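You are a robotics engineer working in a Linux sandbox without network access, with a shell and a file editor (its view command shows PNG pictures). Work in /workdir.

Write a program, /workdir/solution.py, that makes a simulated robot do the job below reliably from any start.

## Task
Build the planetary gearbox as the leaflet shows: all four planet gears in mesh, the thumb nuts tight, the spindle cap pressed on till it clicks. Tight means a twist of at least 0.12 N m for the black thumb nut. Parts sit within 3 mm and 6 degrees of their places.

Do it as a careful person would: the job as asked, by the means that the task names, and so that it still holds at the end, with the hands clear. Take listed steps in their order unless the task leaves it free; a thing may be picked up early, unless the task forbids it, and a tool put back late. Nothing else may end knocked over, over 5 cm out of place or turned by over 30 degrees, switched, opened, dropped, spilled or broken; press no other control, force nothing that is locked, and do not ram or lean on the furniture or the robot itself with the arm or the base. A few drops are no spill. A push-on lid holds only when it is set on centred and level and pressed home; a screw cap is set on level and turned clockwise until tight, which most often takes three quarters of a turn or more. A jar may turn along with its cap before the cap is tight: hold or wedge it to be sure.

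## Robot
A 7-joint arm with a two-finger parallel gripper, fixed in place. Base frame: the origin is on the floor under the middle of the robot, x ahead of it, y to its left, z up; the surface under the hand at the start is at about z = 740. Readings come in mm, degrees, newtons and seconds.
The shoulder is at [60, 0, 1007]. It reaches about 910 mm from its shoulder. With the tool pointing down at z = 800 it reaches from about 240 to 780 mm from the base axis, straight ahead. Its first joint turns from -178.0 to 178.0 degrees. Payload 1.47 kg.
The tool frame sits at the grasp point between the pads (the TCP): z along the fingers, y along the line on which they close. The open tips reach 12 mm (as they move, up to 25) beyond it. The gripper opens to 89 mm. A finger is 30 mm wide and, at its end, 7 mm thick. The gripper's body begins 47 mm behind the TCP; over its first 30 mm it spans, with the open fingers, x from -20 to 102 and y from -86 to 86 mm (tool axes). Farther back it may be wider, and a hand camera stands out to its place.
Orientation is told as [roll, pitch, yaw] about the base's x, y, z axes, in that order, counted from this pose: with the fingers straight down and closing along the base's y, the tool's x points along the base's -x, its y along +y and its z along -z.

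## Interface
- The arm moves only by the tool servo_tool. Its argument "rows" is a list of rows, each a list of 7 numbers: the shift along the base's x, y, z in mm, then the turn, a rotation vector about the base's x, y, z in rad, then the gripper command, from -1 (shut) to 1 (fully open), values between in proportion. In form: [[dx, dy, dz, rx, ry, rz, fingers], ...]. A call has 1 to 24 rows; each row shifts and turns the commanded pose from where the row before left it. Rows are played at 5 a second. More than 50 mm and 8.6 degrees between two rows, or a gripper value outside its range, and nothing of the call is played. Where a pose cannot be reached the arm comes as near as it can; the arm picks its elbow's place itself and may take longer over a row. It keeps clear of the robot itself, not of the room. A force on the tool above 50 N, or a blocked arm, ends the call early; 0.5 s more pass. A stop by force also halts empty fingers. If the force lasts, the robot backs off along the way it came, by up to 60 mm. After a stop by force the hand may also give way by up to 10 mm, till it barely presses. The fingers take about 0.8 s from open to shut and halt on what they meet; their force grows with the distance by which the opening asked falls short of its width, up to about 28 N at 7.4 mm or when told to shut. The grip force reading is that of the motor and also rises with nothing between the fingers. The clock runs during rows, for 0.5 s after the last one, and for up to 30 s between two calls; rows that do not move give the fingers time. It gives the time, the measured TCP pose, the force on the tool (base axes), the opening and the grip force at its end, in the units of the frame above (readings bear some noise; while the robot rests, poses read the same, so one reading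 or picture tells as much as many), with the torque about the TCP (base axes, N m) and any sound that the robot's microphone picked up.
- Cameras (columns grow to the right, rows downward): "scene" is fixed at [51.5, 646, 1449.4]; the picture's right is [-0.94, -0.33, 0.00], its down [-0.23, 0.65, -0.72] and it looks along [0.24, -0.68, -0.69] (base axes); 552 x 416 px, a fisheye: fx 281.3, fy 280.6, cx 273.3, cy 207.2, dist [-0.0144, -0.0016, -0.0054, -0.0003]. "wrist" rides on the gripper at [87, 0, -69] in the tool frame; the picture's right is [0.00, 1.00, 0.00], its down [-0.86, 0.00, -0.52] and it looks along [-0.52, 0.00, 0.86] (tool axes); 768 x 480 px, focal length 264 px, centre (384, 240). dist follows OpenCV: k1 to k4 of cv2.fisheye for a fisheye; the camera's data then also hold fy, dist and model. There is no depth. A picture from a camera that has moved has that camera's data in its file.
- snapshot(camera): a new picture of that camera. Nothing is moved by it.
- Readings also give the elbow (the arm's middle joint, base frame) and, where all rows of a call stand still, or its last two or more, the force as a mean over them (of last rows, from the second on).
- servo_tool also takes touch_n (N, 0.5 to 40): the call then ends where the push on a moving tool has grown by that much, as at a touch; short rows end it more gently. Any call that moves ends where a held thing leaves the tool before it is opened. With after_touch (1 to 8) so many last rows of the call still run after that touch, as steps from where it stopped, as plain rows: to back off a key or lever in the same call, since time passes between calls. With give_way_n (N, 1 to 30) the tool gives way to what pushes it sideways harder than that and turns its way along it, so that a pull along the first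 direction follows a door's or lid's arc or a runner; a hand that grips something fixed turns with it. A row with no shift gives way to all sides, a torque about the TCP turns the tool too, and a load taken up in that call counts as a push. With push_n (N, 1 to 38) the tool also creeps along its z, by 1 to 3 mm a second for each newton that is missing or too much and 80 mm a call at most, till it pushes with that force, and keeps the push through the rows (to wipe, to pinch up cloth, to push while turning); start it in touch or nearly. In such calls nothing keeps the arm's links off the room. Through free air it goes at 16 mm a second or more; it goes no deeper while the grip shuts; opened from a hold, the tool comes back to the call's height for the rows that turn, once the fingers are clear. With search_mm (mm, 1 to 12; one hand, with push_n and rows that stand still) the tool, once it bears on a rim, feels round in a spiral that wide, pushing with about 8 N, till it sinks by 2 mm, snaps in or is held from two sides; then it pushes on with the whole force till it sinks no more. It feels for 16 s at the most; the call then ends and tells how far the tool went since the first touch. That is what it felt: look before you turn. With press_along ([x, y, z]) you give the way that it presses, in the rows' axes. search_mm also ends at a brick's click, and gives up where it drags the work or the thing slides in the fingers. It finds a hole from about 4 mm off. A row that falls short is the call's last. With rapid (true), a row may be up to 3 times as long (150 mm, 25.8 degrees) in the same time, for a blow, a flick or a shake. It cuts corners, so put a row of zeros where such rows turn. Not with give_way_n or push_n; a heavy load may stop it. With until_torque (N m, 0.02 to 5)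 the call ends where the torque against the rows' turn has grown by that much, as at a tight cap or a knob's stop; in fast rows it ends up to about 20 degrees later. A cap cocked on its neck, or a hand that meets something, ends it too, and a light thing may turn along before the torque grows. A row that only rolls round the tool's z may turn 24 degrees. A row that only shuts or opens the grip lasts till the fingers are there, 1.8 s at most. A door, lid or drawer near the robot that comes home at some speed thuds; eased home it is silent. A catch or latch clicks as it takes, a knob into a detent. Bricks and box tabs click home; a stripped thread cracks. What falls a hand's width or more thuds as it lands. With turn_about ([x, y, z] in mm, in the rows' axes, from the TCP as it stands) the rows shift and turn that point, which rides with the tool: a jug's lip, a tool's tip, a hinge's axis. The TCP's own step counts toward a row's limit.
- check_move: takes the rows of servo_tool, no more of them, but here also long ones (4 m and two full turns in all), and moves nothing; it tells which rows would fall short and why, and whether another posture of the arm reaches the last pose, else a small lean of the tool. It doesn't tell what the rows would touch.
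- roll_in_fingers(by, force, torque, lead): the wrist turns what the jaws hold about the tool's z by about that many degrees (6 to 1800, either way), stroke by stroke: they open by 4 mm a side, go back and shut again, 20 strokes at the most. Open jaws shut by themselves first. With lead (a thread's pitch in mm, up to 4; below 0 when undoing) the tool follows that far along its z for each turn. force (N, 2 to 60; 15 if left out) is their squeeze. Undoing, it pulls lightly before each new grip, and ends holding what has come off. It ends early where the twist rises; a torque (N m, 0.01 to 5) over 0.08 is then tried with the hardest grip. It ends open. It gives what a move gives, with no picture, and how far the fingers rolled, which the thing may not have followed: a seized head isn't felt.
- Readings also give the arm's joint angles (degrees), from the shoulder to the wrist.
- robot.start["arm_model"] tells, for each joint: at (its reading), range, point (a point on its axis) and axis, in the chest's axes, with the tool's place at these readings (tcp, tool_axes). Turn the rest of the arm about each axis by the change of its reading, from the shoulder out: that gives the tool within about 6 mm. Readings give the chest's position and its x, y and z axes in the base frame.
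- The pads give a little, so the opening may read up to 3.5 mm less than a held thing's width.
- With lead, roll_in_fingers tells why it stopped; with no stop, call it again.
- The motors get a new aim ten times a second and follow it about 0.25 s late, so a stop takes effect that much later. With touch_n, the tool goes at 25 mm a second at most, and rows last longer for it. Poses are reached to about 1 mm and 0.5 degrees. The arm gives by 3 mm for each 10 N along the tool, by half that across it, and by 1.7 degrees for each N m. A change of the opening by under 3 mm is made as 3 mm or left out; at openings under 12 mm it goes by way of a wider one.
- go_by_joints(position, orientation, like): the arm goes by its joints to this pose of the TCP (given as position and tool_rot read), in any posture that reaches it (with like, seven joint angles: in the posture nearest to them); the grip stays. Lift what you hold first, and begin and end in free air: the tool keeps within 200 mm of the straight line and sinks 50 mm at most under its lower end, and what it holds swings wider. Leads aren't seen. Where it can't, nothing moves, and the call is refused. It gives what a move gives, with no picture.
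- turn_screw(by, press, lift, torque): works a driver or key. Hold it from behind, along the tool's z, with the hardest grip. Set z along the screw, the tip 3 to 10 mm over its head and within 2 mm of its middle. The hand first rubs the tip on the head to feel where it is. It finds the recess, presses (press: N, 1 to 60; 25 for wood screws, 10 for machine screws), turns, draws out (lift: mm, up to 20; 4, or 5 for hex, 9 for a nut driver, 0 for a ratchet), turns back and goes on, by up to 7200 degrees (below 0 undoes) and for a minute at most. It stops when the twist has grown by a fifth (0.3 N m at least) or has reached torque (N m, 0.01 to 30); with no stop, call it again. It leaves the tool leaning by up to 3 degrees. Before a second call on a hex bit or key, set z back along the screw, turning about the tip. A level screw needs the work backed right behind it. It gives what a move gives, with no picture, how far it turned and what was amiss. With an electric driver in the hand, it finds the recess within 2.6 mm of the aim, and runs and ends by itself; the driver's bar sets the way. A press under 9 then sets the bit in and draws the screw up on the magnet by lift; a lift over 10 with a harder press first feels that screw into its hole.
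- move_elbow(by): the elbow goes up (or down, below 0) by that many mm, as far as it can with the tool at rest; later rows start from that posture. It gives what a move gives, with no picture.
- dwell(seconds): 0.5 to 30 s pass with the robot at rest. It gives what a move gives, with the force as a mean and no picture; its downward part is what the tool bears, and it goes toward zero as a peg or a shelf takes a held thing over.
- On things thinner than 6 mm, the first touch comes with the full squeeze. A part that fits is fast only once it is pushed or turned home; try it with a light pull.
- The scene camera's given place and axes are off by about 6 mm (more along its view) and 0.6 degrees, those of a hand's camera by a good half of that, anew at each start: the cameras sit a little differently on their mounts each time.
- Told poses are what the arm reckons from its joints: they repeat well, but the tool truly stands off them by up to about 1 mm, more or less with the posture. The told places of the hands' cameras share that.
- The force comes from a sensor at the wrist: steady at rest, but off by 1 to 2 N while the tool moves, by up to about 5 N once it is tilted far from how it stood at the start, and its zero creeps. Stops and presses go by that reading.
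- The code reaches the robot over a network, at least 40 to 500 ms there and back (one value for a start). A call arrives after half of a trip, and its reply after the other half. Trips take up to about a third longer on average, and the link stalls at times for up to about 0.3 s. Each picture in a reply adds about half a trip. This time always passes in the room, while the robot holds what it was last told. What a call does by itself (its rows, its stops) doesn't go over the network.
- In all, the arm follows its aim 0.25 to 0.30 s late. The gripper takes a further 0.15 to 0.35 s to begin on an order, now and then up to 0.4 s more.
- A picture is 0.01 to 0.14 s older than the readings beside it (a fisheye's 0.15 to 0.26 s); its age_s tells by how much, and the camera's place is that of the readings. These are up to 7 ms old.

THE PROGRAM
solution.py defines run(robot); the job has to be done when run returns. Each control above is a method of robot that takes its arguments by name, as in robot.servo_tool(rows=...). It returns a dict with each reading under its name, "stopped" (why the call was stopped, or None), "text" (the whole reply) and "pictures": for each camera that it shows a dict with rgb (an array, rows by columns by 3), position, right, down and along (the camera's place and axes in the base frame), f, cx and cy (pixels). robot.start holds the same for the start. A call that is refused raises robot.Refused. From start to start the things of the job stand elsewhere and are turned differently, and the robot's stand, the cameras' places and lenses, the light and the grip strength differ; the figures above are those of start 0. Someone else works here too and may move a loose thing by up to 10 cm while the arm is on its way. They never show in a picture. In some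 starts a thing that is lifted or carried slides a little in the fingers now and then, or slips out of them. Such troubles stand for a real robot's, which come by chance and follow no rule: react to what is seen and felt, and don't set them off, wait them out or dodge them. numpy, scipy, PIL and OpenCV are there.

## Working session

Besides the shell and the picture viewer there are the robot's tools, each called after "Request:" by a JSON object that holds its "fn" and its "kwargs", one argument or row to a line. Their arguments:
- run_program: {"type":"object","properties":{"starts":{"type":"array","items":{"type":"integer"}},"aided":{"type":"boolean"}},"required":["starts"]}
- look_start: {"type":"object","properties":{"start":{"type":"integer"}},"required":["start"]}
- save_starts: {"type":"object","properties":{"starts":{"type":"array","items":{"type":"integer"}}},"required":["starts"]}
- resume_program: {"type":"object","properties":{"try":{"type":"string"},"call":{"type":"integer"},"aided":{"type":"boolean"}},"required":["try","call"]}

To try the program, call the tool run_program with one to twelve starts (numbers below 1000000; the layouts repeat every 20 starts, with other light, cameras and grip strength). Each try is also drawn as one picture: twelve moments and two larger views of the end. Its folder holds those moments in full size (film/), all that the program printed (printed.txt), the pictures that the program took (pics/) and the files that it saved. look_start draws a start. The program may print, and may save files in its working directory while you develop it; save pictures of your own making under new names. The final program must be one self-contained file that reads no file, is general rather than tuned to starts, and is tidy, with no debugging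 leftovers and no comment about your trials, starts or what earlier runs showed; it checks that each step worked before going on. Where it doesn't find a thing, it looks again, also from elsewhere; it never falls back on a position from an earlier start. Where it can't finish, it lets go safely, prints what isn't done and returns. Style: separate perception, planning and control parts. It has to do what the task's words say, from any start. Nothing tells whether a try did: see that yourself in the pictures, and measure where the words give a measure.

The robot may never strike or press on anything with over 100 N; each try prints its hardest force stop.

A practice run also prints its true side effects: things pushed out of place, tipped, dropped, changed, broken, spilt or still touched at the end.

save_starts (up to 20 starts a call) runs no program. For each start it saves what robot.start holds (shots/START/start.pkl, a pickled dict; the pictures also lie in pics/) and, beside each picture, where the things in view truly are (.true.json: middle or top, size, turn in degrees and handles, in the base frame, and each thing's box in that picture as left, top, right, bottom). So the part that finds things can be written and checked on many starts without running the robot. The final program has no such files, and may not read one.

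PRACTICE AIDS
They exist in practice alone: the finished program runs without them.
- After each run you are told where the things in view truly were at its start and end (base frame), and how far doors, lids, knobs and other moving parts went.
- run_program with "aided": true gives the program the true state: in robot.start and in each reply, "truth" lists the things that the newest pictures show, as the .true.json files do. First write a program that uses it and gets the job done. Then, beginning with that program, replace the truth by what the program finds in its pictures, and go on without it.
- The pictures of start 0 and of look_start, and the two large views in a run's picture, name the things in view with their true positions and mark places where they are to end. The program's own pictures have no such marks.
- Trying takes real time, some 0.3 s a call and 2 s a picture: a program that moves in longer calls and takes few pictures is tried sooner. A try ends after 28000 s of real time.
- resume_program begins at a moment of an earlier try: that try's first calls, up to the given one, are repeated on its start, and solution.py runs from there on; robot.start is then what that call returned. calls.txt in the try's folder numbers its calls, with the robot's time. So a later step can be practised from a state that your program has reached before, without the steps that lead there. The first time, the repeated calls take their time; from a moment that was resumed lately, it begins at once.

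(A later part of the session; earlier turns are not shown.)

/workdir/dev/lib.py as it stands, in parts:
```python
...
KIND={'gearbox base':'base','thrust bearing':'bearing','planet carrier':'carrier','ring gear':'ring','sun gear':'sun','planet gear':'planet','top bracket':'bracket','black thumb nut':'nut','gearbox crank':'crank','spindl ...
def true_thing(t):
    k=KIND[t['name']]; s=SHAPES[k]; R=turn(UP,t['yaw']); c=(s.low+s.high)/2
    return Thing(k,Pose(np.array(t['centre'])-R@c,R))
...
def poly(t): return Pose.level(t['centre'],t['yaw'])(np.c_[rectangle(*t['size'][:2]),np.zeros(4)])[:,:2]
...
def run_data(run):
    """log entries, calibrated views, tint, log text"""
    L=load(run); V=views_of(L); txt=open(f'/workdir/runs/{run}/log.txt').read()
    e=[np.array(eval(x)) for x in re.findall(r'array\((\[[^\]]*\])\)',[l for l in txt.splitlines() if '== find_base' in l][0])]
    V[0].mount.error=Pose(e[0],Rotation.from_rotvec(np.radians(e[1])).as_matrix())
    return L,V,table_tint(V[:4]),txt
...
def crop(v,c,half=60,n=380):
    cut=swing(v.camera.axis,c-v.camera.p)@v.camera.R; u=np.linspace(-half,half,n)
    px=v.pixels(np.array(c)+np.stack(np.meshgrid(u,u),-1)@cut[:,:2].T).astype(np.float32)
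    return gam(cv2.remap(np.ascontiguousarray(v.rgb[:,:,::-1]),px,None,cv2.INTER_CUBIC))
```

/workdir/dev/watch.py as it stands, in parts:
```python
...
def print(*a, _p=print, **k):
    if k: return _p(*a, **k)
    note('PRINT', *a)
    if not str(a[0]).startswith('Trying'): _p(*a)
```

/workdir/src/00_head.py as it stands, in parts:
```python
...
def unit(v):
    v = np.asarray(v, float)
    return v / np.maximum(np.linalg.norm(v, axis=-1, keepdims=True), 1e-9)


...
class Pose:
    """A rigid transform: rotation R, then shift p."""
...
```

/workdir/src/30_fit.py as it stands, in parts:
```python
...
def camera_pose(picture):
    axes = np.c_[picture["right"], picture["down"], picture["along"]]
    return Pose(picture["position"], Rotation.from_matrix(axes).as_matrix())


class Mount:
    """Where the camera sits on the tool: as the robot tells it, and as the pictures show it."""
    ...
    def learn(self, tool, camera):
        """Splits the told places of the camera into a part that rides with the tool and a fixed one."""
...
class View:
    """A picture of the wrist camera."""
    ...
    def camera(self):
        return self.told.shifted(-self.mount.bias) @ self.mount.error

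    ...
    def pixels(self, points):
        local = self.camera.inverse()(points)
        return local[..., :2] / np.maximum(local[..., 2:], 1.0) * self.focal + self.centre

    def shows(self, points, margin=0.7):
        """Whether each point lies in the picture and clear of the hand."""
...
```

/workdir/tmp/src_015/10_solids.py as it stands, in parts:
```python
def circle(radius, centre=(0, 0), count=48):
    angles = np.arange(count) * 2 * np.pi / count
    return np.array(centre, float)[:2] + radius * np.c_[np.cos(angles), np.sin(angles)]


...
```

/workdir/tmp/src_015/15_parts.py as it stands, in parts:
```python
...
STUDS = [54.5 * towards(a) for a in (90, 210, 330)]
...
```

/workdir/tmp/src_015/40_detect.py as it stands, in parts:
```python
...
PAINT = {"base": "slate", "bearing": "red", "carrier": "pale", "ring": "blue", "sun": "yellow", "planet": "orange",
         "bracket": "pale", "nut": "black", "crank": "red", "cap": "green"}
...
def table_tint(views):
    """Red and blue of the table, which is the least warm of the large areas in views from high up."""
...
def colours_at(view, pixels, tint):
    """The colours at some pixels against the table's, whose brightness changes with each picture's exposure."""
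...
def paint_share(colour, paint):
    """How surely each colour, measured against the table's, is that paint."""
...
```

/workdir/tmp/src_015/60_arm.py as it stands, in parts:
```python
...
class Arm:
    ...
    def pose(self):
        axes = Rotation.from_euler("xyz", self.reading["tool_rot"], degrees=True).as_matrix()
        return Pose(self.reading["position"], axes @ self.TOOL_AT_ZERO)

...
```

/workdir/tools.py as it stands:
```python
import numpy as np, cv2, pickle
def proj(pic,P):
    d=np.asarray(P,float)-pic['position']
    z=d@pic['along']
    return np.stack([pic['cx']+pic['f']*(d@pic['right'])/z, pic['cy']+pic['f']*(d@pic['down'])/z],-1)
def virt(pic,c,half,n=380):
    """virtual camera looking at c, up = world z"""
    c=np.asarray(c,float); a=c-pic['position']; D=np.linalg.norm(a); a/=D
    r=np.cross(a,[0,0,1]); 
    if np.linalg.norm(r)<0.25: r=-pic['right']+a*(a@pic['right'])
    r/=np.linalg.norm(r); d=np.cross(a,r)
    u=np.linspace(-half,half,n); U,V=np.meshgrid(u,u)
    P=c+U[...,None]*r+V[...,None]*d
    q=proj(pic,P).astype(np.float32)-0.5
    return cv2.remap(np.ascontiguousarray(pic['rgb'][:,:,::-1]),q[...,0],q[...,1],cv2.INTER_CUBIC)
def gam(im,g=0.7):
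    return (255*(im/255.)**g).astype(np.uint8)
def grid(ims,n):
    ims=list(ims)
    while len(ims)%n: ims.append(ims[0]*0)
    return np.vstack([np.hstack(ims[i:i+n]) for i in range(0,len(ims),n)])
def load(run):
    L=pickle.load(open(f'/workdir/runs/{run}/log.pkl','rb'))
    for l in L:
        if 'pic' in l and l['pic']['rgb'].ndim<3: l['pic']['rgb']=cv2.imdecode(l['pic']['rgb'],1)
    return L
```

```bash
cd /workdir && cat src/10_solids.py | sed -n 1,181p
```

```text
def circle(radius, centre=(0, 0), count=48):
    angles = np.arange(count) * 2 * np.pi / count
    return np.array(centre, float)[:2] + radius * np.c_[np.cos(angles), np.sin(angles)]


def rectangle(width, depth):
    return np.array([[1, -1], [1, 1], [-1, 1], [-1, -1]]) * [width / 2, depth / 2]


def toothed(count, flank, phase=0.0):
    """Outline with `count` teeth; `flank` lists (radius, half width) from root to tip."""
    radii, halves = np.array(flank, float).T
    offsets = np.arcsin(halves / radii)
    angles = np.radians(phase + np.arange(count) * 360 / count)[:, None] + np.r_[-offsets, offsets[::-1]]
    radii = np.r_[radii, radii[::-1]]
    return np.stack([radii * np.cos(angles), radii * np.sin(angles)], -1).reshape(-1, 2)


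def outside(polygon, points):
    """How far each point lies outside a convex polygon (negative inside)."""
    normals = unit(np.roll(polygon, -1, 0) - polygon)[:, ::-1] * [1, -1]
    normals *= np.sign(np.sum(normals * (polygon - polygon.mean(0)), 1, keepdims=True))
    return np.max(np.sum((np.asarray(points)[..., None, :2] - polygon) * normals, -1), -1)


def outline_depth(outline, points):
    """How far each 2D point lies inside a polygon (negative outside)."""
    low = outline.min(0) - 3
    size = np.ceil((outline.max(0) + 3 - low) * 8).astype(int)
    mask = np.zeros(size[::-1], np.uint8)
    cv2.fillPoly(mask, [np.round((outline - low) * 8 * 16).astype(np.int32)], 1, shift=4)
    depth = (cv2.distanceTransform(mask, cv2.DIST_L2, 5) - cv2.distanceTransform(1 - mask, cv2.DIST_L2, 5)) / 8
    cells = (points - low) * 8
    return ndimage.map_coordinates(depth, [cells[:, 1], cells[:, 0]], order=1, mode="nearest") - 0.06


def outline_edges(outline, z, spacing):
    """Evenly spread points and tangents along a closed outline at height z."""
    sides = np.roll(outline, -1, 0) - outline
    ends = np.cumsum(np.linalg.norm(sides, axis=1))
    count = max(12, int(ends[-1] / spacing))
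    along = (np.arange(count) + 0.5) * ends[-1] / count
    side = np.searchsorted(ends, along)
    tangents = unit(sides[side])
    points = outline[side] + sides[side] - tangents * (ends[side] - along)[:, None]
    return np.c_[points, np.full(count, z)], np.c_[tangents, np.zeros(count)]


class Prism:
    """A polygon drawn out along z; only a ribbed one shows more than its upper rim clearly."""

    def __init__(self, outline, z0, z1, ribbed=True):
        self.outline, self.z0, self.z1, self.ribbed = np.array(outline, float), z0, z1, ribbed
        self.corners = np.vstack([np.c_[self.outline, np.full(len(self.outline), z)] for z in (z0, z1)])

    def depth(self, xy, z):
        return np.minimum(outline_depth(self.outline, xy)[:, None], np.minimum(z - self.z0, self.z1 - z))

    def edges(self, spacing):
        found = [outline_edges(self.outline, z, spacing) for z in (self.z0, self.z1)]
        if not self.ribbed:
            return found[1:]
        sides = unit(np.roll(self.outline, -1, 0) - self.outline)
        sharp = self.outline[np.sum(sides * np.roll(sides, 1, 0), 1) < 0.7]
        heights = np.arange(self.z0 + spacing, self.z1 - spacing / 2, 2 * spacing)
        points = np.array([[*corner, z] for corner in sharp for z in heights]).reshape(-1, 3)
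        return found + [(points, np.tile(UP, (len(points), 1)))]

    def limbs(self, eye, spacing):
        return []


class Round:
    """A body of revolution; `profile` lists (radius, z) from bottom to top."""

    def __init__(self, profile, centre=(0, 0)):
        self.radii, self.heights = np.array(profile, float).T
        self.centre = np.array(centre, float)[:2]
        self.corners = np.vstack([np.c_[circle(r, self.centre, 24), np.full(24, z)] for r, z in profile])

    def depth(self, xy, z):
        radial = np.interp(z, self.heights, self.radii) - np.linalg.norm(xy - self.centre, axis=1)[:, None]
        return np.minimum(radial, np.minimum(z - self.heights[0], self.heights[-1] - z))

    def edges(self, spacing):
        return [outline_edges(circle(r, self.centre, 96), z, spacing) for r, z in zip(self.radii, self.heights)]

    def limbs(self, eye, spacing):
        """The lines along which the straight wall turns away from an eye."""
        offset = eye[:2] - self.centre
        found = []
        for r, r1, z0, z1 in zip(self.radii, self.radii[1:], self.heights, self.heights[1:]):
            if r == r1 and np.linalg.norm(offset) > 1.5 * r:
                half = np.degrees(np.arccos(r / np.linalg.norm(offset)))
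                points = np.array([[*(self.centre + r * towards(heading(offset) + side)[:2]), z]
                                   for side in (-half, half) for z in np.arange(z0 + spacing / 2, z1, spacing)])
                found.append((points.reshape(-1, 3), np.tile(UP, (len(points), 1))))
        return found


def rod(radius, z0, z1, centre=(0, 0), tip=None):
    """A cylinder; tip = (radius, length) tapers its upper end."""
    top = [(radius, z1)] if tip is None else [(radius, z1 - tip[1]), (tip[0], z1)]
    return Round([(radius, z0)] + top, centre)


class Shape:
    """Solids less holes, with the edges that a camera can see on them; marks add edges of colour."""

    CELL = 0.5

    def __init__(self, solids, holes=(), spacing=1.0, marks=()):
        self.solids, self.holes, self.spacing, self.marks = list(solids), list(holes), spacing, list(marks)
        self.corners = np.vstack([solid.corners for solid in self.solids])
        self.low, self.high = self.corners.min(0), self.corners.max(0)
        self.height = self.high[2]
        self.radius = np.linalg.norm(self.corners[:, :2], axis=1).max()

    @cached_property
    def depths(self):
        """Depth under the surface on a grid, in tenths of a mm."""
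        x, y, z = (np.arange(a - 1, b + 1.4, self.CELL, dtype=np.float32) for a, b in zip(self.low, self.high))
        grid = np.full((len(x), len(y), len(z)), -20, np.int8)
        for sign, pieces in ((1, self.solids), (-1, self.holes)):
            for piece in pieces:
                low, high = piece.corners.min(0) - 1.5, piece.corners.max(0) + 1.5
                box = tuple(slice(*np.searchsorted(v, [a, b])) for v, a, b in zip((x, y, z), low, high))
                xy = np.stack(np.meshgrid(x[box[0]], y[box[1]], indexing="ij"), -1)
                depth = piece.depth(xy.reshape(-1, 2), z[box[2]] if sign > 0 else piece.corners[:, 2].mean(keepdims=True))
                depth = np.clip(depth * 10, -20, 20).round().astype(np.int8)
                depth = depth.reshape(*xy.shape[:2], -1)
                grid[box] = np.maximum(grid[box], depth) if sign > 0 else np.minimum(grid[box], -depth)
        return grid

    @cached_property
    def skin(self):
        """Points spread over the surface, about 2.5 mm apart."""
        points = np.argwhere((self.depths >= -1) & (self.depths <= 4)) * self.CELL + self.low - 1
        points = points[np.argsort(-np.linalg.norm(points - [0, 0, self.height / 2], axis=1))]
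        return points[np.unique((points // 2.5).astype(int) @ [1, 1000, 1000000], return_index=True)[1]]

    def depth_at(self, points):
        cells = (points.reshape(-1, 3) - (self.low - 1)) / self.CELL
        depth = ndimage.map_coordinates(self.depths, cells.T, np.float32, order=1, cval=-20)
        return depth.reshape(points.shape[:-1]) / 10

    @cached_property
    def creases(self):
        """Points and tangents of the sharp edges, without those buried in a solid or in a flat face."""
        found = [edge for piece in self.solids + self.holes for edge in piece.edges(self.spacing)]
        points, tangents = (np.vstack(column) for column in zip(*found))
        across = unit(np.cross(tangents, UP) + np.cross(tangents, [1e-3, 0, 0]))
        ring = circle(0.9, count=24)
        probes = (points[:, None] + ring[:, :1] * across[:, None] + ring[:, 1:] * np.cross(tangents, across)[:, None])
        filled = (self.depth_at(probes) > -0.02).mean(1)
        keep = (np.abs(self.depth_at(points)) < 0.35) & (filled > 0.04) & (filled < 0.9) & (np.abs(filled - 0.52) > 0.06)
        marked = [edge for mark in self.marks for edge in mark.edges(self.spacing)]
        return tuple(np.vstack(column) for column in zip((points[keep], tangents[keep]), *marked))

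    def edges(self, eye):
        limbs = [limb for solid in self.solids for limb in solid.limbs(eye, self.spacing)]
        return (np.vstack(column) for column in zip(self.creases, *limbs))

    def hides(self, points, eye, margin=0.2):
        """Whether the way from each point to the eye leads through this shape."""
        rays = unit(eye - points)
        with np.errstate(divide="ignore", invalid="ignore"):
            bounds = np.stack([(self.low - margin - points) / rays, (self.high + margin - points) / rays])
        near = np.maximum(np.nanmax(bounds.min(0), 1), 0)
        far = np.nanmin(bounds.max(0), 1)
        hidden = np.zeros(len(points), bool)
        crossing = np.flatnonzero(far > near)
        if len(crossing):
            lengths = (far - near)[crossing]
            steps = near[crossing, None] + lengths[:, None] * np.linspace(0, 1, int(lengths.max() / 0.8) + 2)
            cells = (points[crossing, None] + steps[..., None] * rays[crossing, None] - (self.low - 1)) / self.CELL
            cells = np.clip(cells + 0.5, 0, np.array(self.depths.shape) - 1).astype(np.intp)
            hidden[crossing] = (self.depths[cells[..., 0], cells[..., 1], cells[..., 2]] > 10 * margin).any(1)
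        return hidden
```

```bash
cd /workdir && grep -v "  snap \|servo_tool\|go_by" runs/017_start84/log.txt | grep -A14 ">> find (carrier" | cut -c1-150; cat src/40_detect.py | sed -n 1,186p
```

```text
[88s #54] >> find (carrier)
[93s #58] == inspect (carrier, [664.74 363.68]) -> None  cpu4.1
[102s #62] == inspect (carrier, [602.74 107.68]) -> None  cpu0.1
[109s #68] == inspect (carrier, [661.32 200.75]) -> None  cpu5.0
[125s #76] == inspect (carrier, [493.32  86.75]) -> None  cpu0.1
[129s #80] == inspect (carrier, [583.32  64.25]) -> None  cpu0.1
[137s #86] == inspect (carrier, [736.32 266.75]) -> None  cpu4.9
[146s #90] == inspect (carrier, [799.32 302.75]) -> None  cpu4.7
[157s #96] == inspect (carrier, [560.82 404.75]) -> None  cpu4.5
[167s #100] == inspect (carrier, [767.82 202.25]) -> None  cpu0.1
[176s #106] == inspect (carrier, [506.82  82.25]) -> None  cpu0.1
[180s #110] == inspect (carrier, [325.32 151.25]) -> None  cpu0.1
[189s #116] == inspect (carrier, [797.82  61.25]) -> None  cpu0.1
[193s #120] == inspect (carrier, [736.32 125.75]) -> None  cpu0.1
[200s #126] == inspect (carrier, [620.82 449.75]) -> None  cpu3.6


# =============================================================================
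# Perception: finding things by colour and outline
# =============================================================================

PAINT = {"base": "slate", "bearing": "red", "carrier": "pale", "ring": "blue", "sun": "yellow", "planet": "orange",
         "bracket": "pale", "nut": "black", "crank": "red", "cap": "green"}


def over(value, limit, width):
    """A soft step from 0 to 1."""
    return np.clip((value - limit) / width + 0.5, 0, 1)


def log_colour(rgb):
    """Red and blue against green, and brightness."""
    logs = np.log(np.asarray(rgb, np.float32) + 4)
    return np.stack([logs[..., 0] - logs[..., 1], logs[..., 2] - logs[..., 1], logs[..., 1]], -1)


def table_tint(views):
    """Red and blue of the table, which is the least warm of the large areas in views from high up."""
    samples = np.vstack([log_colour(view.smooth[::4, ::4])[view.unmasked[::4, ::4] > 0] for view in views])
    samples = samples[samples[:, 2] > np.percentile(samples[:, 2], 55), :2]
    warmth = samples[:, 0] - samples[:, 1]
    tint = np.median(samples[warmth < np.percentile(warmth, 30)], 0)
    for window in (0.06, 0.05, 0.04, 0.04):
        tint = np.median(samples[np.abs(samples - tint).max(1) < window], 0)
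    return tint


def colours_at(view, pixels, tint):
    """The colours at some pixels against the table's, whose brightness changes with each picture's exposure."""
    samples = log_colour(view.smooth[::6, ::6])[view.unmasked[::6, ::6] > 0]
    grey = samples[np.abs(samples[:, :2] - tint).max(1) < 0.045, 2]
    light = np.percentile(grey, 75) if len(grey) > 0.08 * len(samples) else np.median(samples[:, 2]) - 0.2
    rgb = cv2.remap(view.smooth, pixels, None, cv2.INTER_LINEAR)
    colours = log_colour(rgb) - np.r_[tint, light].astype(np.float32)
    clipped = (rgb.max(-1) > 247) & (rgb[..., 1] > 170)  # overexposed wood and white get their colours back
    woody = clipped & (colours[..., 1] < -0.17) & (rgb[..., 2] < 228)
    colours[clipped & ~woody, :2] = 0.09, -0.08
    colours[woody & (colours[..., 1] > -0.55) & (colours[..., 0] < 0.4), :2] = 0.22, -0.31
    return colours


def paint_share(colour, paint):
    """How surely each colour, measured against the table's, is that paint."""
    red, blue, light = np.moveaxis(colour, -1, 0)
    warmth = red - blue
    return {
        "table": lambda: over(-np.abs(warmth), -0.06, 0.05) * over(-np.abs(red), -0.1, 0.05) * over(light, -0.5, 0.2),
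        "wood": lambda: (over(warmth, 0.36, 0.1) * over(-warmth, -0.85, 0.1) * over(light, -0.35, 0.2)
                         * over(-np.abs(red - 0.415 * warmth), -0.045, 0.03)),
        "pale": lambda: over(warmth, 0.05, 0.04) * over(-warmth, -0.34, 0.1) * over(light, -0.65, 0.2),
        "slate": lambda: over(-np.abs(warmth), -0.2, 0.1) * over(-light, 0.3, 0.15),
        "black": lambda: over(-light, 0.55, 0.4) * over(-red, -0.45, 0.15) * over(red, -0.1, 0.1) * over(blue, -0.7, 0.2)
                         * over(-blue, -0.15, 0.1),
        "blue": lambda: over(blue, 0.17, 0.12),
        "green": lambda: over(-red, 0.08, 0.12) * over(-blue, 0.22, 0.15),
        "yellow": lambda: over(-blue, 0.7, 0.25) * over(red, 0.05, 0.1) * over(-red, -0.48, 0.1),
        "orange": lambda: over(red, 0.5, 0.15) * over(-blue - 0.4 * red, 0, 0.12),
        "red": lambda: over(red, 0.22, 0.15) * over(blue + 0.4 * red, 0, 0.1),
    }[paint]()


def lookalikes(kind, things):
    """The things that bear the same paint as a part, the black knob of the crank included."""
    return [thing for thing in things if PAINT[thing.kind] == PAINT[kind] or (kind, thing.kind) == ("nut", "crank")]


def painted_points(kind):
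    """The points of a part's surface that bear its paint."""
    points = SHAPES[kind].skin
    if kind == "bearing":
        return np.c_[circle(7.6), np.full(48, 7.0)]
    return points[points[:, 2] < {"base": 10, "crank": 8.5}.get(kind, np.inf)]


def blot(pixels, shape, gap):
    """A mask that covers the pixels and the gaps between them."""
    mask = np.zeros(shape, np.uint8)
    cells = np.round(pixels).astype(int)
    columns, rows = cells[np.all((cells >= 0) & (cells < shape[::-1]), axis=1)].T
    mask[rows, columns] = 1
    return cv2.morphologyEx(mask, cv2.MORPH_CLOSE, np.ones((gap, gap), np.uint8)).astype(np.float32)


def disc(diameter):
    return cv2.getStructuringElement(cv2.MORPH_ELLIPSE, (int(diameter) | 1,) * 2)


class Chart:
    """Pictures laid flat on a stretch of the table."""

    def __init__(self, views, low, high, cell, tint):
        self.views, self.cell, self.corner, self.tint = views, cell, np.array(low[:2], float), tint
        self.grid = np.stack(np.meshgrid(np.arange(low[0], high[0], cell), np.arange(low[1], high[1], cell)), -1)
        self.layers = {}

    def layer(self, height):
        """Each view's colours on a level plane, and how well it sees them."""
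        if height not in self.layers:
            points = np.dstack([self.grid, np.full(self.grid.shape[:2], height)])
            colours, weights = [], []
            for view in self.views:
                pixels = view.pixels(points).astype(np.float32)
                colours.append(colours_at(view, pixels, self.tint))
                rays = view.camera.p - points
                sharpness = rays[..., 2] / np.linalg.norm(rays, axis=2) ** 3
                weights.append(cv2.remap(view.unmasked, pixels, None, cv2.INTER_NEAREST) * sharpness)
            self.layers[height] = np.array(colours), np.array(weights, np.float32)
        return self.layers[height]

    def share(self, paint, height):
        colours, weights = self.layer(height)
        return (paint_share(colours, paint) * weights).sum(0) / (weights.sum(0) + 1e-9)

    def patches(self, mask):
        """The outlines of a mask's patches, the largest first."""
        outlines = cv2.findContours(mask.astype(np.uint8), cv2.RETR_EXTERNAL, cv2.CHAIN_APPROX_SIMPLE)[0]
        outlines = sorted(outlines, key=cv2.contourArea, reverse=True)
        return [(self.corner + outline[:, 0] * self.cell).astype(np.float32) for outline in outlines]

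    def beside(self, outlines):
        """How far each cell lies from the nearest of some convex outlines."""
        mask = np.ones(self.grid.shape[:2], np.uint8)
        for outline in outlines:
            cv2.fillConvexPoly(mask, np.round((outline - self.corner) / self.cell).astype(np.int32), 0)
        return cv2.distanceTransform(mask, cv2.DIST_L2, 3).astype(float) * self.cell

    def boards(self):
        wood = (cv2.blur(self.share("wood", BOARD_Z), (3, 3)) > 0.5).astype(np.uint8)
        found = []
        for patch in self.patches(cv2.morphologyEx(wood, cv2.MORPH_OPEN, disc(10 / self.cell))):
            middle, size, angle = cv2.minAreaRect(patch)
            if 170 < min(size) and max(size) < 300 and cv2.contourArea(patch) > 0.6 * np.prod(size):
                found.append(cv2.boxPoints((middle, np.add(size, self.cell), angle)).astype(float))
        return found

    def leaflet(self, boards):
        """The footprint of the leaflet, found by its front edge, or None."""
        colours, weights = self.layer(TABLE_Z)
        bare = (paint_share(colours, "table") * (weights > 0)).max(0)
        signs = (self.share("pale", TABLE_Z) * (1 - bare) - bare).astype(np.float32)
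        middle, half = np.mean(boards, (0, 1)), int(250 / self.cell)
        behind = (self.grid - middle) @ unit(middle) > 50
        offsets = (np.indices((2 * half + 1,) * 2).T - half) * self.cell
        best, found = 0.35, None
        for facing in heading(middle) + np.arange(-60, 61, 2):
            depth, across = offsets @ towards(facing)[:2], np.abs(offsets @ towards(facing + 90)[:2])
            inside = (np.abs(depth - 25) < 25) & (across < LEAFLET_WIDTH / 2)
            around = (np.abs(depth - 10) < 40) & (across < LEAFLET_WIDTH / 2 + 30) & ~inside
            score = cv2.filter2D(signs, -1, (inside / inside.sum() - around / around.sum()) / 2) * behind
            if score.max() > best:
                best, front = score.max(), self.grid.reshape(-1, 2)[score.argmax()]
                found = front + (rectangle(LEAFLET_DEPTH, LEAFLET_WIDTH) + [LEAFLET_DEPTH / 2, 0]) @ turn(UP, -facing)[:2, :2]
        return found

    def covered(self, things, height):
        """Where things cover a layer in any of the views."""
        mask = np.zeros(self.grid.shape[:2], np.float32)
        for thing in things:
            for view in self.views:
                rays = thing.skin - view.camera.p
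                points = view.camera.p + rays * (height - view.camera.p[2]) / np.minimum(rays[:, 2:], -1)
                mask = np.maximum(mask, blot((points[:, :2] - self.corner) / self.cell, mask.shape, 5))
        return cv2.dilate(mask, disc(3))

    def sightings(self, kind, known, allowed):
        """Places where a patch has a part's paint and outline and is none of the known things, the likeliest first."""
        points = painted_points(kind)
        height = BOARD_Z + {"base": 0, "bearing": 14, "ring": 22, "sun": 14}.get(kind, 7)
        paint = self.share(PAINT[kind], height) * (1 - self.covered(lookalikes(kind, known), height))
        bare = np.minimum(self.share("table", height) + self.share("wood", height), 1)
        half = int((SHAPES[kind].radius + 20) / self.cell)
        score = 0
        for yaw in range(0, {"base": 90, "bracket": 120, "crank": 360}.get(kind, 1), 10):
            inside = blot(Pose.level((0, 0, 0), yaw)(points)[:, :2] / self.cell + half, (2 * half + 1,) * 2, 3)
            around = cv2.dilate(inside, disc(32 / self.cell)) - cv2.dilate(inside, disc(10 / self.cell))
            fill, spill, free = (cv2.filter2D(image, -1, mask / mask.sum())
                                 for image, mask in ((paint, inside), (paint, around), (bare, around)))
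            score = np.maximum(score, (fill - spill) * np.clip(1.5 * free, 0.5, 1))
        score = score * allowed
        peaks = (score > 0.17) & (score == ndimage.maximum_filter(score, int(2 * SHAPES[kind].radius / self.cell)))
        return self.grid[peaks][np.argsort(-score[peaks])]
```

```bash
cd /workdir && cat > tmp/t21.py <<'E'
exec(open('/workdir/dev/lib.py').read())
L,V,tint,txt=run_data('017_start84')
print(tint)
c=np.array([398,327,755.])
good=[v for v in V if v.shows(c[None])[0]]
good=sorted(good,key=lambda v:np.linalg.norm(v.camera.p-c))[:3]+[V[0],V[1]]
ims=[]
for v in good:
    ims.append(crop(v,c,90,250))
    ring=c+np.c_[circle(15,count=12),np.zeros(12)]
    px=v.pixels(ring).astype(np.float32)[None]; col=colours_at(v,px,tint)[0]
    wood=v.pixels(c+[-50,40,-6]+np.c_[circle(8,count=12),np.zeros(12)]).astype(np.float32)[None]
    print(np.median(col,0),paint_share(col,'pale').mean().round(2),np.median(cv2.remap(v.smooth,px,None,1)[0],0),'wood',np.median(colours_at(v,wood,tint)[0],0),np.median(cv2.remap(v.smooth,wood,None,1)[0],0))
cv2.imwrite('tmp/a.png',np.hstack(ims))
E
python tmp/t21.py
```

```text
[-0.01  0.  ]
[ 0.09 -0.08  0.15] 1.0 [254.72 254.71 254.69] wood [ 0.22 -0.31  0.15] [254.82 253.04 182.63]
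[ 0.09 -0.08  0.1 ] 1.0 [254.64 254.53 254.76] wood [ 0.22 -0.31  0.1 ] [254.79 254.84 193.77]
[ 0.09 -0.08  0.13] 0.99 [254.55 254.5  254.61] wood [ 0.22 -0.31  0.12] [254.63 253.8  185.87]
[ 0.09 -0.08  0.  ] 1.0 [254.76 254.67 254.74] wood [ 0.09 -0.08  0.  ] [254.49 254.53 229.58]
[ 0.09 -0.08  0.01] 1.0 [254.62 254.65 254.82] wood [ 0.09 -0.08  0.01] [254.89 254.96 216.02]
```

View /workdir/tmp/a.png

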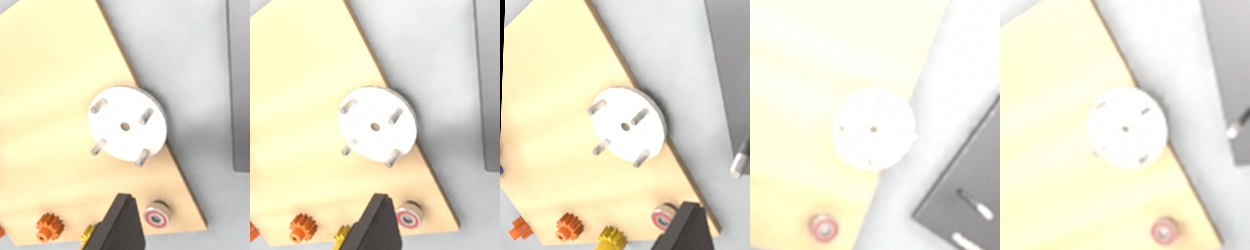

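```bash
cd /workdir && grep "draw_overview\|== find " runs/017_start84/log.txt | cut -c1-140; cat > tmp/t22.py <<'E'
exec(open('/workdir/dev/lib.py').read())
L,V,tint,txt=run_data('017_start84')
cv2.imwrite('tmp/a.png',np.vstack([np.hstack([cv2.resize(v.rgb[:,:,::-1],(512,320),interpolation=cv2.INTER_AREA) for v in V[k:k+2]]) for k in (0,2)]))
E
python tmp/t22.py
```

```text
[11s #8] == draw_overview ()  ([[669.0, 68.0]], 4) cpu1.0
[22s #16] == draw_overview ()  ([[670.0, 69.0]], 4) cpu1.1
[30s #20] == find  -> <base p[480.99 213.27 736.39] yaw-63.1 tilt0.2 s0.73>  cpu3.0
[49s #30] == draw_overview ()  ([[670.0, 70.0]], None) cpu1.1
[60s #34] == find  -> <bracket p[736.09  60.97 748.6 ] yaw79.4 tilt0.4 s0.77>  cpu1.0
[66s #38] == find  -> <crank p[670.42 179.2  748.9 ] yaw-77.1 tilt0.4 s0.75>  cpu2.2
[72s #42] == find  -> <cap p[686.39 -50.45 749.32] yaw-2.1 tilt0.2 s0.75>  cpu1.2
[78s #46] == find  -> <nut p[639.31 -10.15 748.72] yaw5.0 tilt0.0 s0.75>  cpu0.8
[83s #50] == find  -> <nut p[625.12  80.8  748.46] yaw-5.6 tilt0.1 s0.76>  cpu0.9
[88s #54] == find  -> <nut p[598.81 165.24 748.85] yaw1.6 tilt0.1 s0.74>  cpu0.8
```

View /workdir/tmp/a.png

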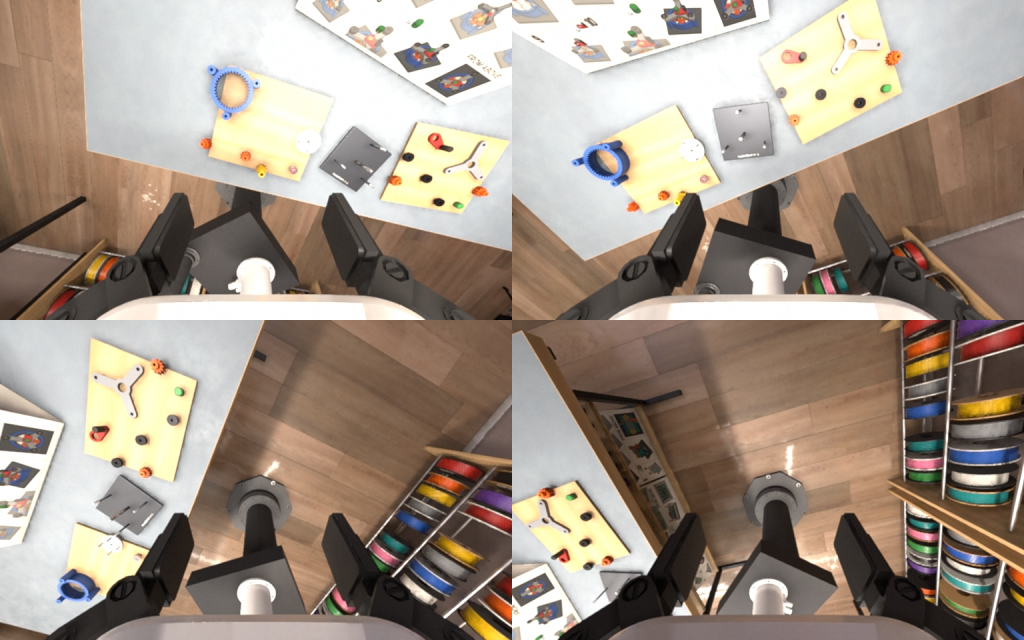

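Request:
{"fn": "save_starts", "kwargs": {
  "starts": [1000,1001,1002,1003,1004,1005,1006,1007,1008,1009,1010,1011,1012,1013,1014,1015,1016,1017,1018,1019]
}}

```text
shots/1000: start.pkl, pics/000_scene.true.json, pics/000_wrist.true.json
shots/1001: start.pkl, pics/000_scene.true.json, pics/000_wrist.true.json
shots/1002: start.pkl, pics/000_scene.true.json, pics/000_wrist.true.json
shots/1003: start.pkl, pics/000_scene.true.json, pics/000_wrist.true.json
shots/1004: start.pkl, pics/000_scene.true.json, pics/000_wrist.true.json
shots/1005: start.pkl, pics/000_scene.true.json, pics/000_wrist.true.json
shots/1006: start.pkl, pics/000_scene.true.json, pics/000_wrist.true.json
shots/1007: start.pkl, pics/000_scene.true.json, pics/000_wrist.true.json
shots/1008: start.pkl, pics/000_scene.true.json, pics/000_wrist.true.json
shots/1009: start.pkl, pics/000_scene.true.json, pics/000_wrist.true.json
shots/1010: start.pkl, pics/000_scene.true.json, pics/000_wrist.true.json
shots/1011: start.pkl, pics/000_scene.true.json, pics/000_wrist.true.json
shots/1012: start.pkl, pics/000_scene.true.json, pics/000_wrist.true.json
shots/1013: start.pkl, pics/000_scene.true.json, pics/000_wrist.true.json
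shots/1014: start.pkl, pics/000_scene.true.json, pics/000_wrist.true.json
shots/1015: start.pkl, pics/000_scene.true.json, pics/000_wrist.true.json
shots/1016: start.pkl, pics/000_scene.true.json, pics/000_wrist.true.json
shots/1017: start.pkl, pics/000_scene.true.json, pics/000_wrist.true.json
shots/1018: start.pkl, pics/000_scene.true.json, pics/000_wrist.true.json
shots/1019: start.pkl, pics/000_scene.true.json, pics/000_wrist.true.json
```

```bash
cd /workdir; ls shots/1000 shots/1000/pics; python -c "
import json;d=json.load(open('shots/1000/pics/000_wrist.true.json'));print(str(d)[:700])"
```

```text
shots/1000:
pics
start.pkl

shots/1000/pics:
000_scene.json
000_scene.png
000_scene.true.json
000_wrist.json
000_wrist.png
000_wrist.true.json
{'time_s': 0.0, 'things': [{'name': 'gearbox base', 'centre': [432.0, 303.0, 778.0], 'size': [132.0, 132.0, 76.0], 'yaw': -39.0, 'tilt': 0, 'foot_top_z': [740.0, 816.0], 'box': [470, 56, 611, 202]}, {'name': 'thrust bearing', 'centre': [289.0, 366.0, 759.0], 'size': [22.0, 22.0, 7.0], 'yaw': -35.0, 'tilt': 0, 'foot_top_z': [756.0, 763.0], 'box': [634, 0, 658, 9]}, {'name': 'planet carrier', 'centre': [375.0, 450.0, 761.0], 'size': [60.0, 60.0, 24.0], 'yaw': -88.0, 'tilt': 0, 'foot_top_z': [749.0, 773.0], 'box': [646, 60, 715, 117]}, {'name': 'ring gear', 'centre': [217.0, 611.0, 768.0], 'size': [111.0, 108.0, 39.0], 'yaw': 40.0, 'tilt': 0, 'foot_top_z': [749.0, 788.0]}, {'name': 'sun gear', 
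```

Request:
{"fn": "save_starts", "kwargs": {
  "starts": [1020,1021,1022,1023,1024,1025,1026,1027,1028,1029,1030,1031,1032,1033,1034,1035,1036,1037,1038,1039]
}}

```text
shots/1020: start.pkl, pics/000_scene.true.json, pics/000_wrist.true.json
shots/1021: start.pkl, pics/000_scene.true.json, pics/000_wrist.true.json
shots/1022: start.pkl, pics/000_scene.true.json, pics/000_wrist.true.json
shots/1023: start.pkl, pics/000_scene.true.json, pics/000_wrist.true.json
shots/1024: start.pkl, pics/000_scene.true.json, pics/000_wrist.true.json
shots/1025: start.pkl, pics/000_scene.true.json, pics/000_wrist.true.json
shots/1026: start.pkl, pics/000_scene.true.json, pics/000_wrist.true.json
shots/1027: start.pkl, pics/000_scene.true.json, pics/000_wrist.true.json
shots/1028: start.pkl, pics/000_scene.true.json, pics/000_wrist.true.json
shots/1029: start.pkl, pics/000_scene.true.json, pics/000_wrist.true.json
shots/1030: start.pkl, pics/000_scene.true.json, pics/000_wrist.true.json
shots/1031: start.pkl, pics/000_scene.true.json, pics/000_wrist.true.json
shots/1032: start.pkl, pics/000_scene.true.json, pics/000_wrist.true.json
shots/1033: start.pkl, pics/000_scene.true.json, pics/000_wrist.true.json
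shots/1034: start.pkl, pics/000_scene.true.json, pics/000_wrist.true.json
shots/1035: start.pkl, pics/000_scene.true.json, pics/000_wrist.true.json
shots/1036: start.pkl, pics/000_scene.true.json, pics/000_wrist.true.json
shots/1037: start.pkl, pics/000_scene.true.json, pics/000_wrist.true.json
shots/1038: start.pkl, pics/000_scene.true.json, pics/000_wrist.true.json
shots/1039: start.pkl, pics/000_scene.true.json, pics/000_wrist.true.json
```

Request:
{"fn": "save_starts", "kwargs": {
  "starts": [1040,1041,1042,1043,1044,1045,1046,1047,1048,1049,1050,1051,1052,1053,1054,1055,1056,1057,1058,1059]
}}

```text
shots/1040: start.pkl, pics/000_scene.true.json, pics/000_wrist.true.json
shots/1041: start.pkl, pics/000_scene.true.json, pics/000_wrist.true.json
shots/1042: start.pkl, pics/000_scene.true.json, pics/000_wrist.true.json
shots/1043: start.pkl, pics/000_scene.true.json, pics/000_wrist.true.json
shots/1044: start.pkl, pics/000_scene.true.json, pics/000_wrist.true.json
shots/1045: start.pkl, pics/000_scene.true.json, pics/000_wrist.true.json
shots/1046: start.pkl, pics/000_scene.true.json, pics/000_wrist.true.json
shots/1047: start.pkl, pics/000_scene.true.json, pics/000_wrist.true.json
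shots/1048: start.pkl, pics/000_scene.true.json, pics/000_wrist.true.json
shots/1049: start.pkl, pics/000_scene.true.json, pics/000_wrist.true.json
shots/1050: start.pkl, pics/000_scene.true.json, pics/000_wrist.true.json
shots/1051: start.pkl, pics/000_scene.true.json, pics/000_wrist.true.json
shots/1052: start.pkl, pics/000_scene.true.json, pics/000_wrist.true.json
shots/1053: start.pkl, pics/000_scene.true.json, pics/000_wrist.true.json
shots/1054: start.pkl, pics/000_scene.true.json, pics/000_wrist.true.json
shots/1055: start.pkl, pics/000_scene.true.json, pics/000_wrist.true.json
shots/1056: start.pkl, pics/000_scene.true.json, pics/000_wrist.true.json
shots/1057: start.pkl, pics/000_scene.true.json, pics/000_wrist.true.json
shots/1058: start.pkl, pics/000_scene.true.json, pics/000_wrist.true.json
shots/1059: start.pkl, pics/000_scene.true.json, pics/000_wrist.true.json
```

Request:
{"fn": "save_starts", "kwargs": {
  "starts": [1060,1061,1062,1063,1064,1065,1066,1067,1068,1069,1070,1071,1072,1073,1074,1075,1076,1077,1078,1079]
}}

```text
shots/1060: start.pkl, pics/000_scene.true.json, pics/000_wrist.true.json
shots/1061: start.pkl, pics/000_scene.true.json, pics/000_wrist.true.json
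shots/1062: start.pkl, pics/000_scene.true.json, pics/000_wrist.true.json
shots/1063: start.pkl, pics/000_scene.true.json, pics/000_wrist.true.json
shots/1064: start.pkl, pics/000_scene.true.json, pics/000_wrist.true.json
shots/1065: start.pkl, pics/000_scene.true.json, pics/000_wrist.true.json
shots/1066: start.pkl, pics/000_scene.true.json, pics/000_wrist.true.json
shots/1067: start.pkl, pics/000_scene.true.json, pics/000_wrist.true.json
shots/1068: start.pkl, pics/000_scene.true.json, pics/000_wrist.true.json
shots/1069: start.pkl, pics/000_scene.true.json, pics/000_wrist.true.json
shots/1070: start.pkl, pics/000_scene.true.json, pics/000_wrist.true.json
shots/1071: start.pkl, pics/000_scene.true.json, pics/000_wrist.true.json
shots/1072: start.pkl, pics/000_scene.true.json, pics/000_wrist.true.json
shots/1073: start.pkl, pics/000_scene.true.json, pics/000_wrist.true.json
shots/1074: start.pkl, pics/000_scene.true.json, pics/000_wrist.true.json
shots/1075: start.pkl, pics/000_scene.true.json, pics/000_wrist.true.json
shots/1076: start.pkl, pics/000_scene.true.json, pics/000_wrist.true.json
shots/1077: start.pkl, pics/000_scene.true.json, pics/000_wrist.true.json
shots/1078: start.pkl, pics/000_scene.true.json, pics/000_wrist.true.json
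shots/1079: start.pkl, pics/000_scene.true.json, pics/000_wrist.true.json
```

Request:
{"fn": "save_starts", "kwargs": {
  "starts": [1080,1081,1082,1083,1084,1085,1086,1087,1088,1089,1090,1091,1092,1093,1094,1095,1096,1097,1098,1099]
}}

```text
shots/1080: start.pkl, pics/000_scene.true.json, pics/000_wrist.true.json
shots/1081: start.pkl, pics/000_scene.true.json, pics/000_wrist.true.json
shots/1082: start.pkl, pics/000_scene.true.json, pics/000_wrist.true.json
shots/1083: start.pkl, pics/000_scene.true.json, pics/000_wrist.true.json
shots/1084: start.pkl, pics/000_scene.true.json, pics/000_wrist.true.json
shots/1085: start.pkl, pics/000_scene.true.json, pics/000_wrist.true.json
shots/1086: start.pkl, pics/000_scene.true.json, pics/000_wrist.true.json
shots/1087: start.pkl, pics/000_scene.true.json, pics/000_wrist.true.json
shots/1088: start.pkl, pics/000_scene.true.json, pics/000_wrist.true.json
shots/1089: start.pkl, pics/000_scene.true.json, pics/000_wrist.true.json
shots/1090: start.pkl, pics/000_scene.true.json, pics/000_wrist.true.json
shots/1091: start.pkl, pics/000_scene.true.json, pics/000_wrist.true.json
shots/1092: start.pkl, pics/000_scene.true.json, pics/000_wrist.true.json
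shots/1093: start.pkl, pics/000_scene.true.json, pics/000_wrist.true.json
shots/1094: start.pkl, pics/000_scene.true.json, pics/000_wrist.true.json
shots/1095: start.pkl, pics/000_scene.true.json, pics/000_wrist.true.json
shots/1096: start.pkl, pics/000_scene.true.json, pics/000_wrist.true.json
shots/1097: start.pkl, pics/000_scene.true.json, pics/000_wrist.true.json
shots/1098: start.pkl, pics/000_scene.true.json, pics/000_wrist.true.json
shots/1099: start.pkl, pics/000_scene.true.json, pics/000_wrist.true.json
```

```bash
cd /workdir; python - <<'E'
import cv2,numpy as np
ims=[cv2.resize(cv2.imread(f'shots/{s}/pics/000_wrist.png'),(144,90),interpolation=cv2.INTER_AREA) for s in range(1000,1100)]
cv2.imwrite('tmp/a.png',np.vstack([np.hstack(ims[k:k+10]) for k in range(0,100,10)]))
E
```

```text
(no output)
```

View /workdir/tmp/a.png

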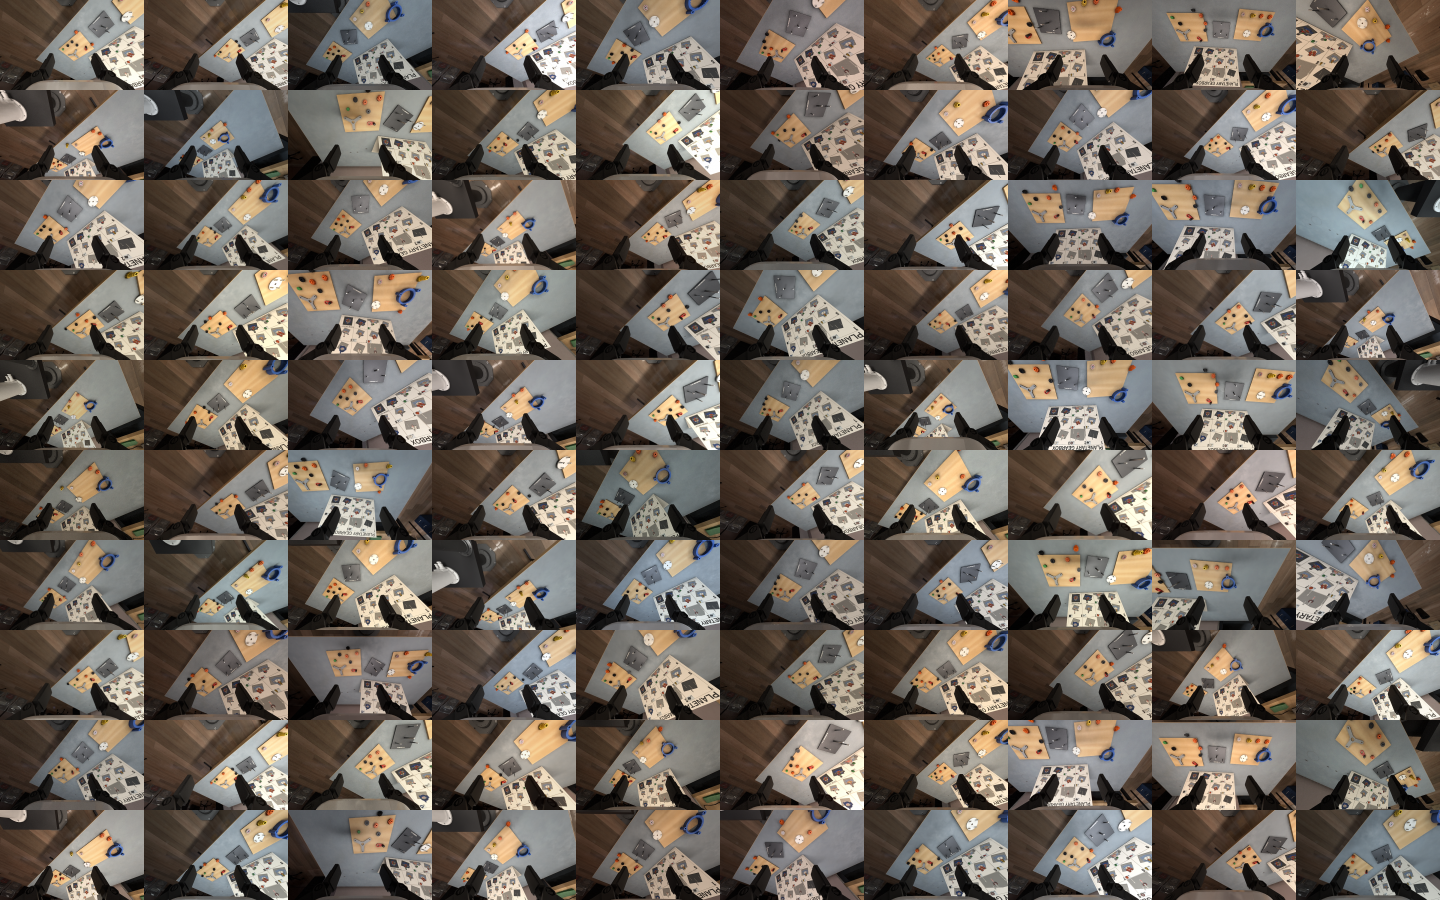

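```bash
cd /workdir && cat > tmp/t23.py <<'E'
exec(open('/workdir/dev/lib.py').read())
rows=[]; P={}
for s in range(1000,1100):
    st=pickle.load(open(f'shots/{s}/start.pkl','rb')); pic=st['pictures']['wrist']; T=json.load(open(f'shots/{s}/pics/000_wrist.true.json'))['things']
    m=Mount(); tool=Pose(st['position'],Rotation.from_euler('xyz',st['tool_rot'],degrees=True).as_matrix()@np.diag([-1.,1,-1])); m.learn(tool,camera_pose(pic))
    v=View(pic,m,89); tint=table_tint([v]); r=dict(s=s,tint=tint); w=[]; raw=[]
    for t in T:
        if 'board' in t['name']:
            b=poly(t); sh=np.random.RandomState(0).rand(300,2)*.8+.1; p=np.c_[b[0]+sh@[b[1]-b[0],b[3]-b[0]],np.full(300,749.)]; p=p[v.shows(p,10)]
            if len(p)>30:
                px=v.pixels(p).astype(np.float32)[None]; c=colours_at(v,px,tint)[0]; w.append((paint_share(c,'wood').mean(),np.median(c,0),np.median(cv2.remap(v.smooth,px,None,1)[0],0)))
        elif t['name'] in KIND and t.get('tilt',0)<3 and KIND[t['name']] not in('bearing','ring'):
            th=true_thing(t); k=th.kind
            p=th.pose({'carrier':[[0,0,6]]+np.c_[circle(14,count=8),np.zeros(8)],'bracket':np.array([[*(35*unit(q))[:2],7.5] for q in STUDS]),'crank':np.array([[0,11,8],[0,-11,8],[14,0,8]]),'base':np.c_[circle(45,count=9),np.full(9,9.)]}.get(k,np.array([[0,0,th.shape.height*.5]])))
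            p=p[v.shows(p,10)]
            if len(p): c=colours_at(v,v.pixels(p).astype(np.float32)[None],tint)[0]; P.setdefault(k,[]).append((np.median(paint_share(c,PAINT[k])),s,*np.median(c,0)))
    if w: rows.append((min(w,key=lambda x:x[0]),s,tint))
ti=np.array([r[2] for r in rows]); print('tint range',ti.min(0),ti.max(0))
for (sh,c,raw),s,t in sorted(rows,key=lambda r:r[0][0])[:9]: print(s,'wood',round(sh,2),c,raw.round(),t)
C=np.array([r[0][1] for r in rows]); print('wood pct',np.percentile(C,[2,50,98],axis=0))
for k,v in P.items(): v=np.array(sorted(v)); print(k,len(v),'low share',(v[:,0]<.5).sum(),'pct',np.percentile(v[:,2:],[5,50,95],axis=0).T.tolist().__repr__()[:0],np.percentile(v[:,2:],[5,50,95],axis=0).T.round(2).tolist())
E
python tmp/t23.py
```

```text
tint range [-0.12 -0.07] [0.06 0.09]
1026 wood 0.58 [ 0.21 -0.31 -0.04] [209. 175. 131.] [-0.04  0.03]
1040 wood 0.6 [ 0.14 -0.26  0.19] [202. 178. 130.] [-0.01 -0.04]
1011 wood 0.63 [ 0.22 -0.28  0.13] [182. 160. 129.] [-0.09  0.07]
1071 wood 0.67 [ 0.21 -0.31  0.17] [183. 142. 104.] [ 0.04 -0.02]
1066 wood 0.7 [ 0.23 -0.32 -0.01] [183. 153. 123.] [-0.07  0.07]
1028 wood 0.7 [ 0.23 -0.31  0.08] [175. 146. 112.] [-0.06  0.06]
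1019 wood 0.72 [ 0.22 -0.32 -0.01] [175. 142.  99.] [ 0.   -0.02]
1046 wood 0.72 [ 0.2  -0.29  0.17] [233. 190. 139.] [-0.02 -0.01]
1082 wood 0.72 [ 0.21 -0.3   0.07] [226. 182. 131.] [-0.01 -0.04]
wood pct [[ 0.19 -0.34 -0.03]
 [ 0.22 -0.31  0.12]
 [ 0.23 -0.27  0.22]]
base 100 low share 14 pct  [[0.03, 0.04, 0.04], [-0.0, 0.01, 0.02], [-0.76, -0.48, -0.21]]
carrier 70 low share 3 pct  [[0.04, 0.08, 0.09], [-0.08, -0.08, -0.02], [0.3, 0.44, 0.54]]
bracket 68 low share 0 pct  [[0.05, 0.05, 0.08], [-0.06, -0.03, -0.03], [-0.11, -0.04, 0.08]]
crank 66 low share 11 pct  [[0.31, 0.84, 1.18], [-0.4, -0.18, -0.09], [-1.13, -0.77, -0.24]]
nut 160 low share 3 pct  [[0.04, 0.07, 0.21], [-0.19, 0.0, 0.05], [-1.94, -1.39, -0.76]]
cap 52 low share 0 pct  [[-0.58, -0.51, -0.39], [-0.72, -0.6, -0.49], [-0.74, -0.23, -0.06]]
sun 56 low share 4 pct  [[0.19, 0.29, 0.37], [-1.68, -1.28, -0.72], [-0.68, -0.29, 0.23]]
planet 144 low share 8 pct  [[0.52, 0.82, 1.21], [-1.6, -0.68, -0.32], [-1.44, -0.61, -0.09]]
```

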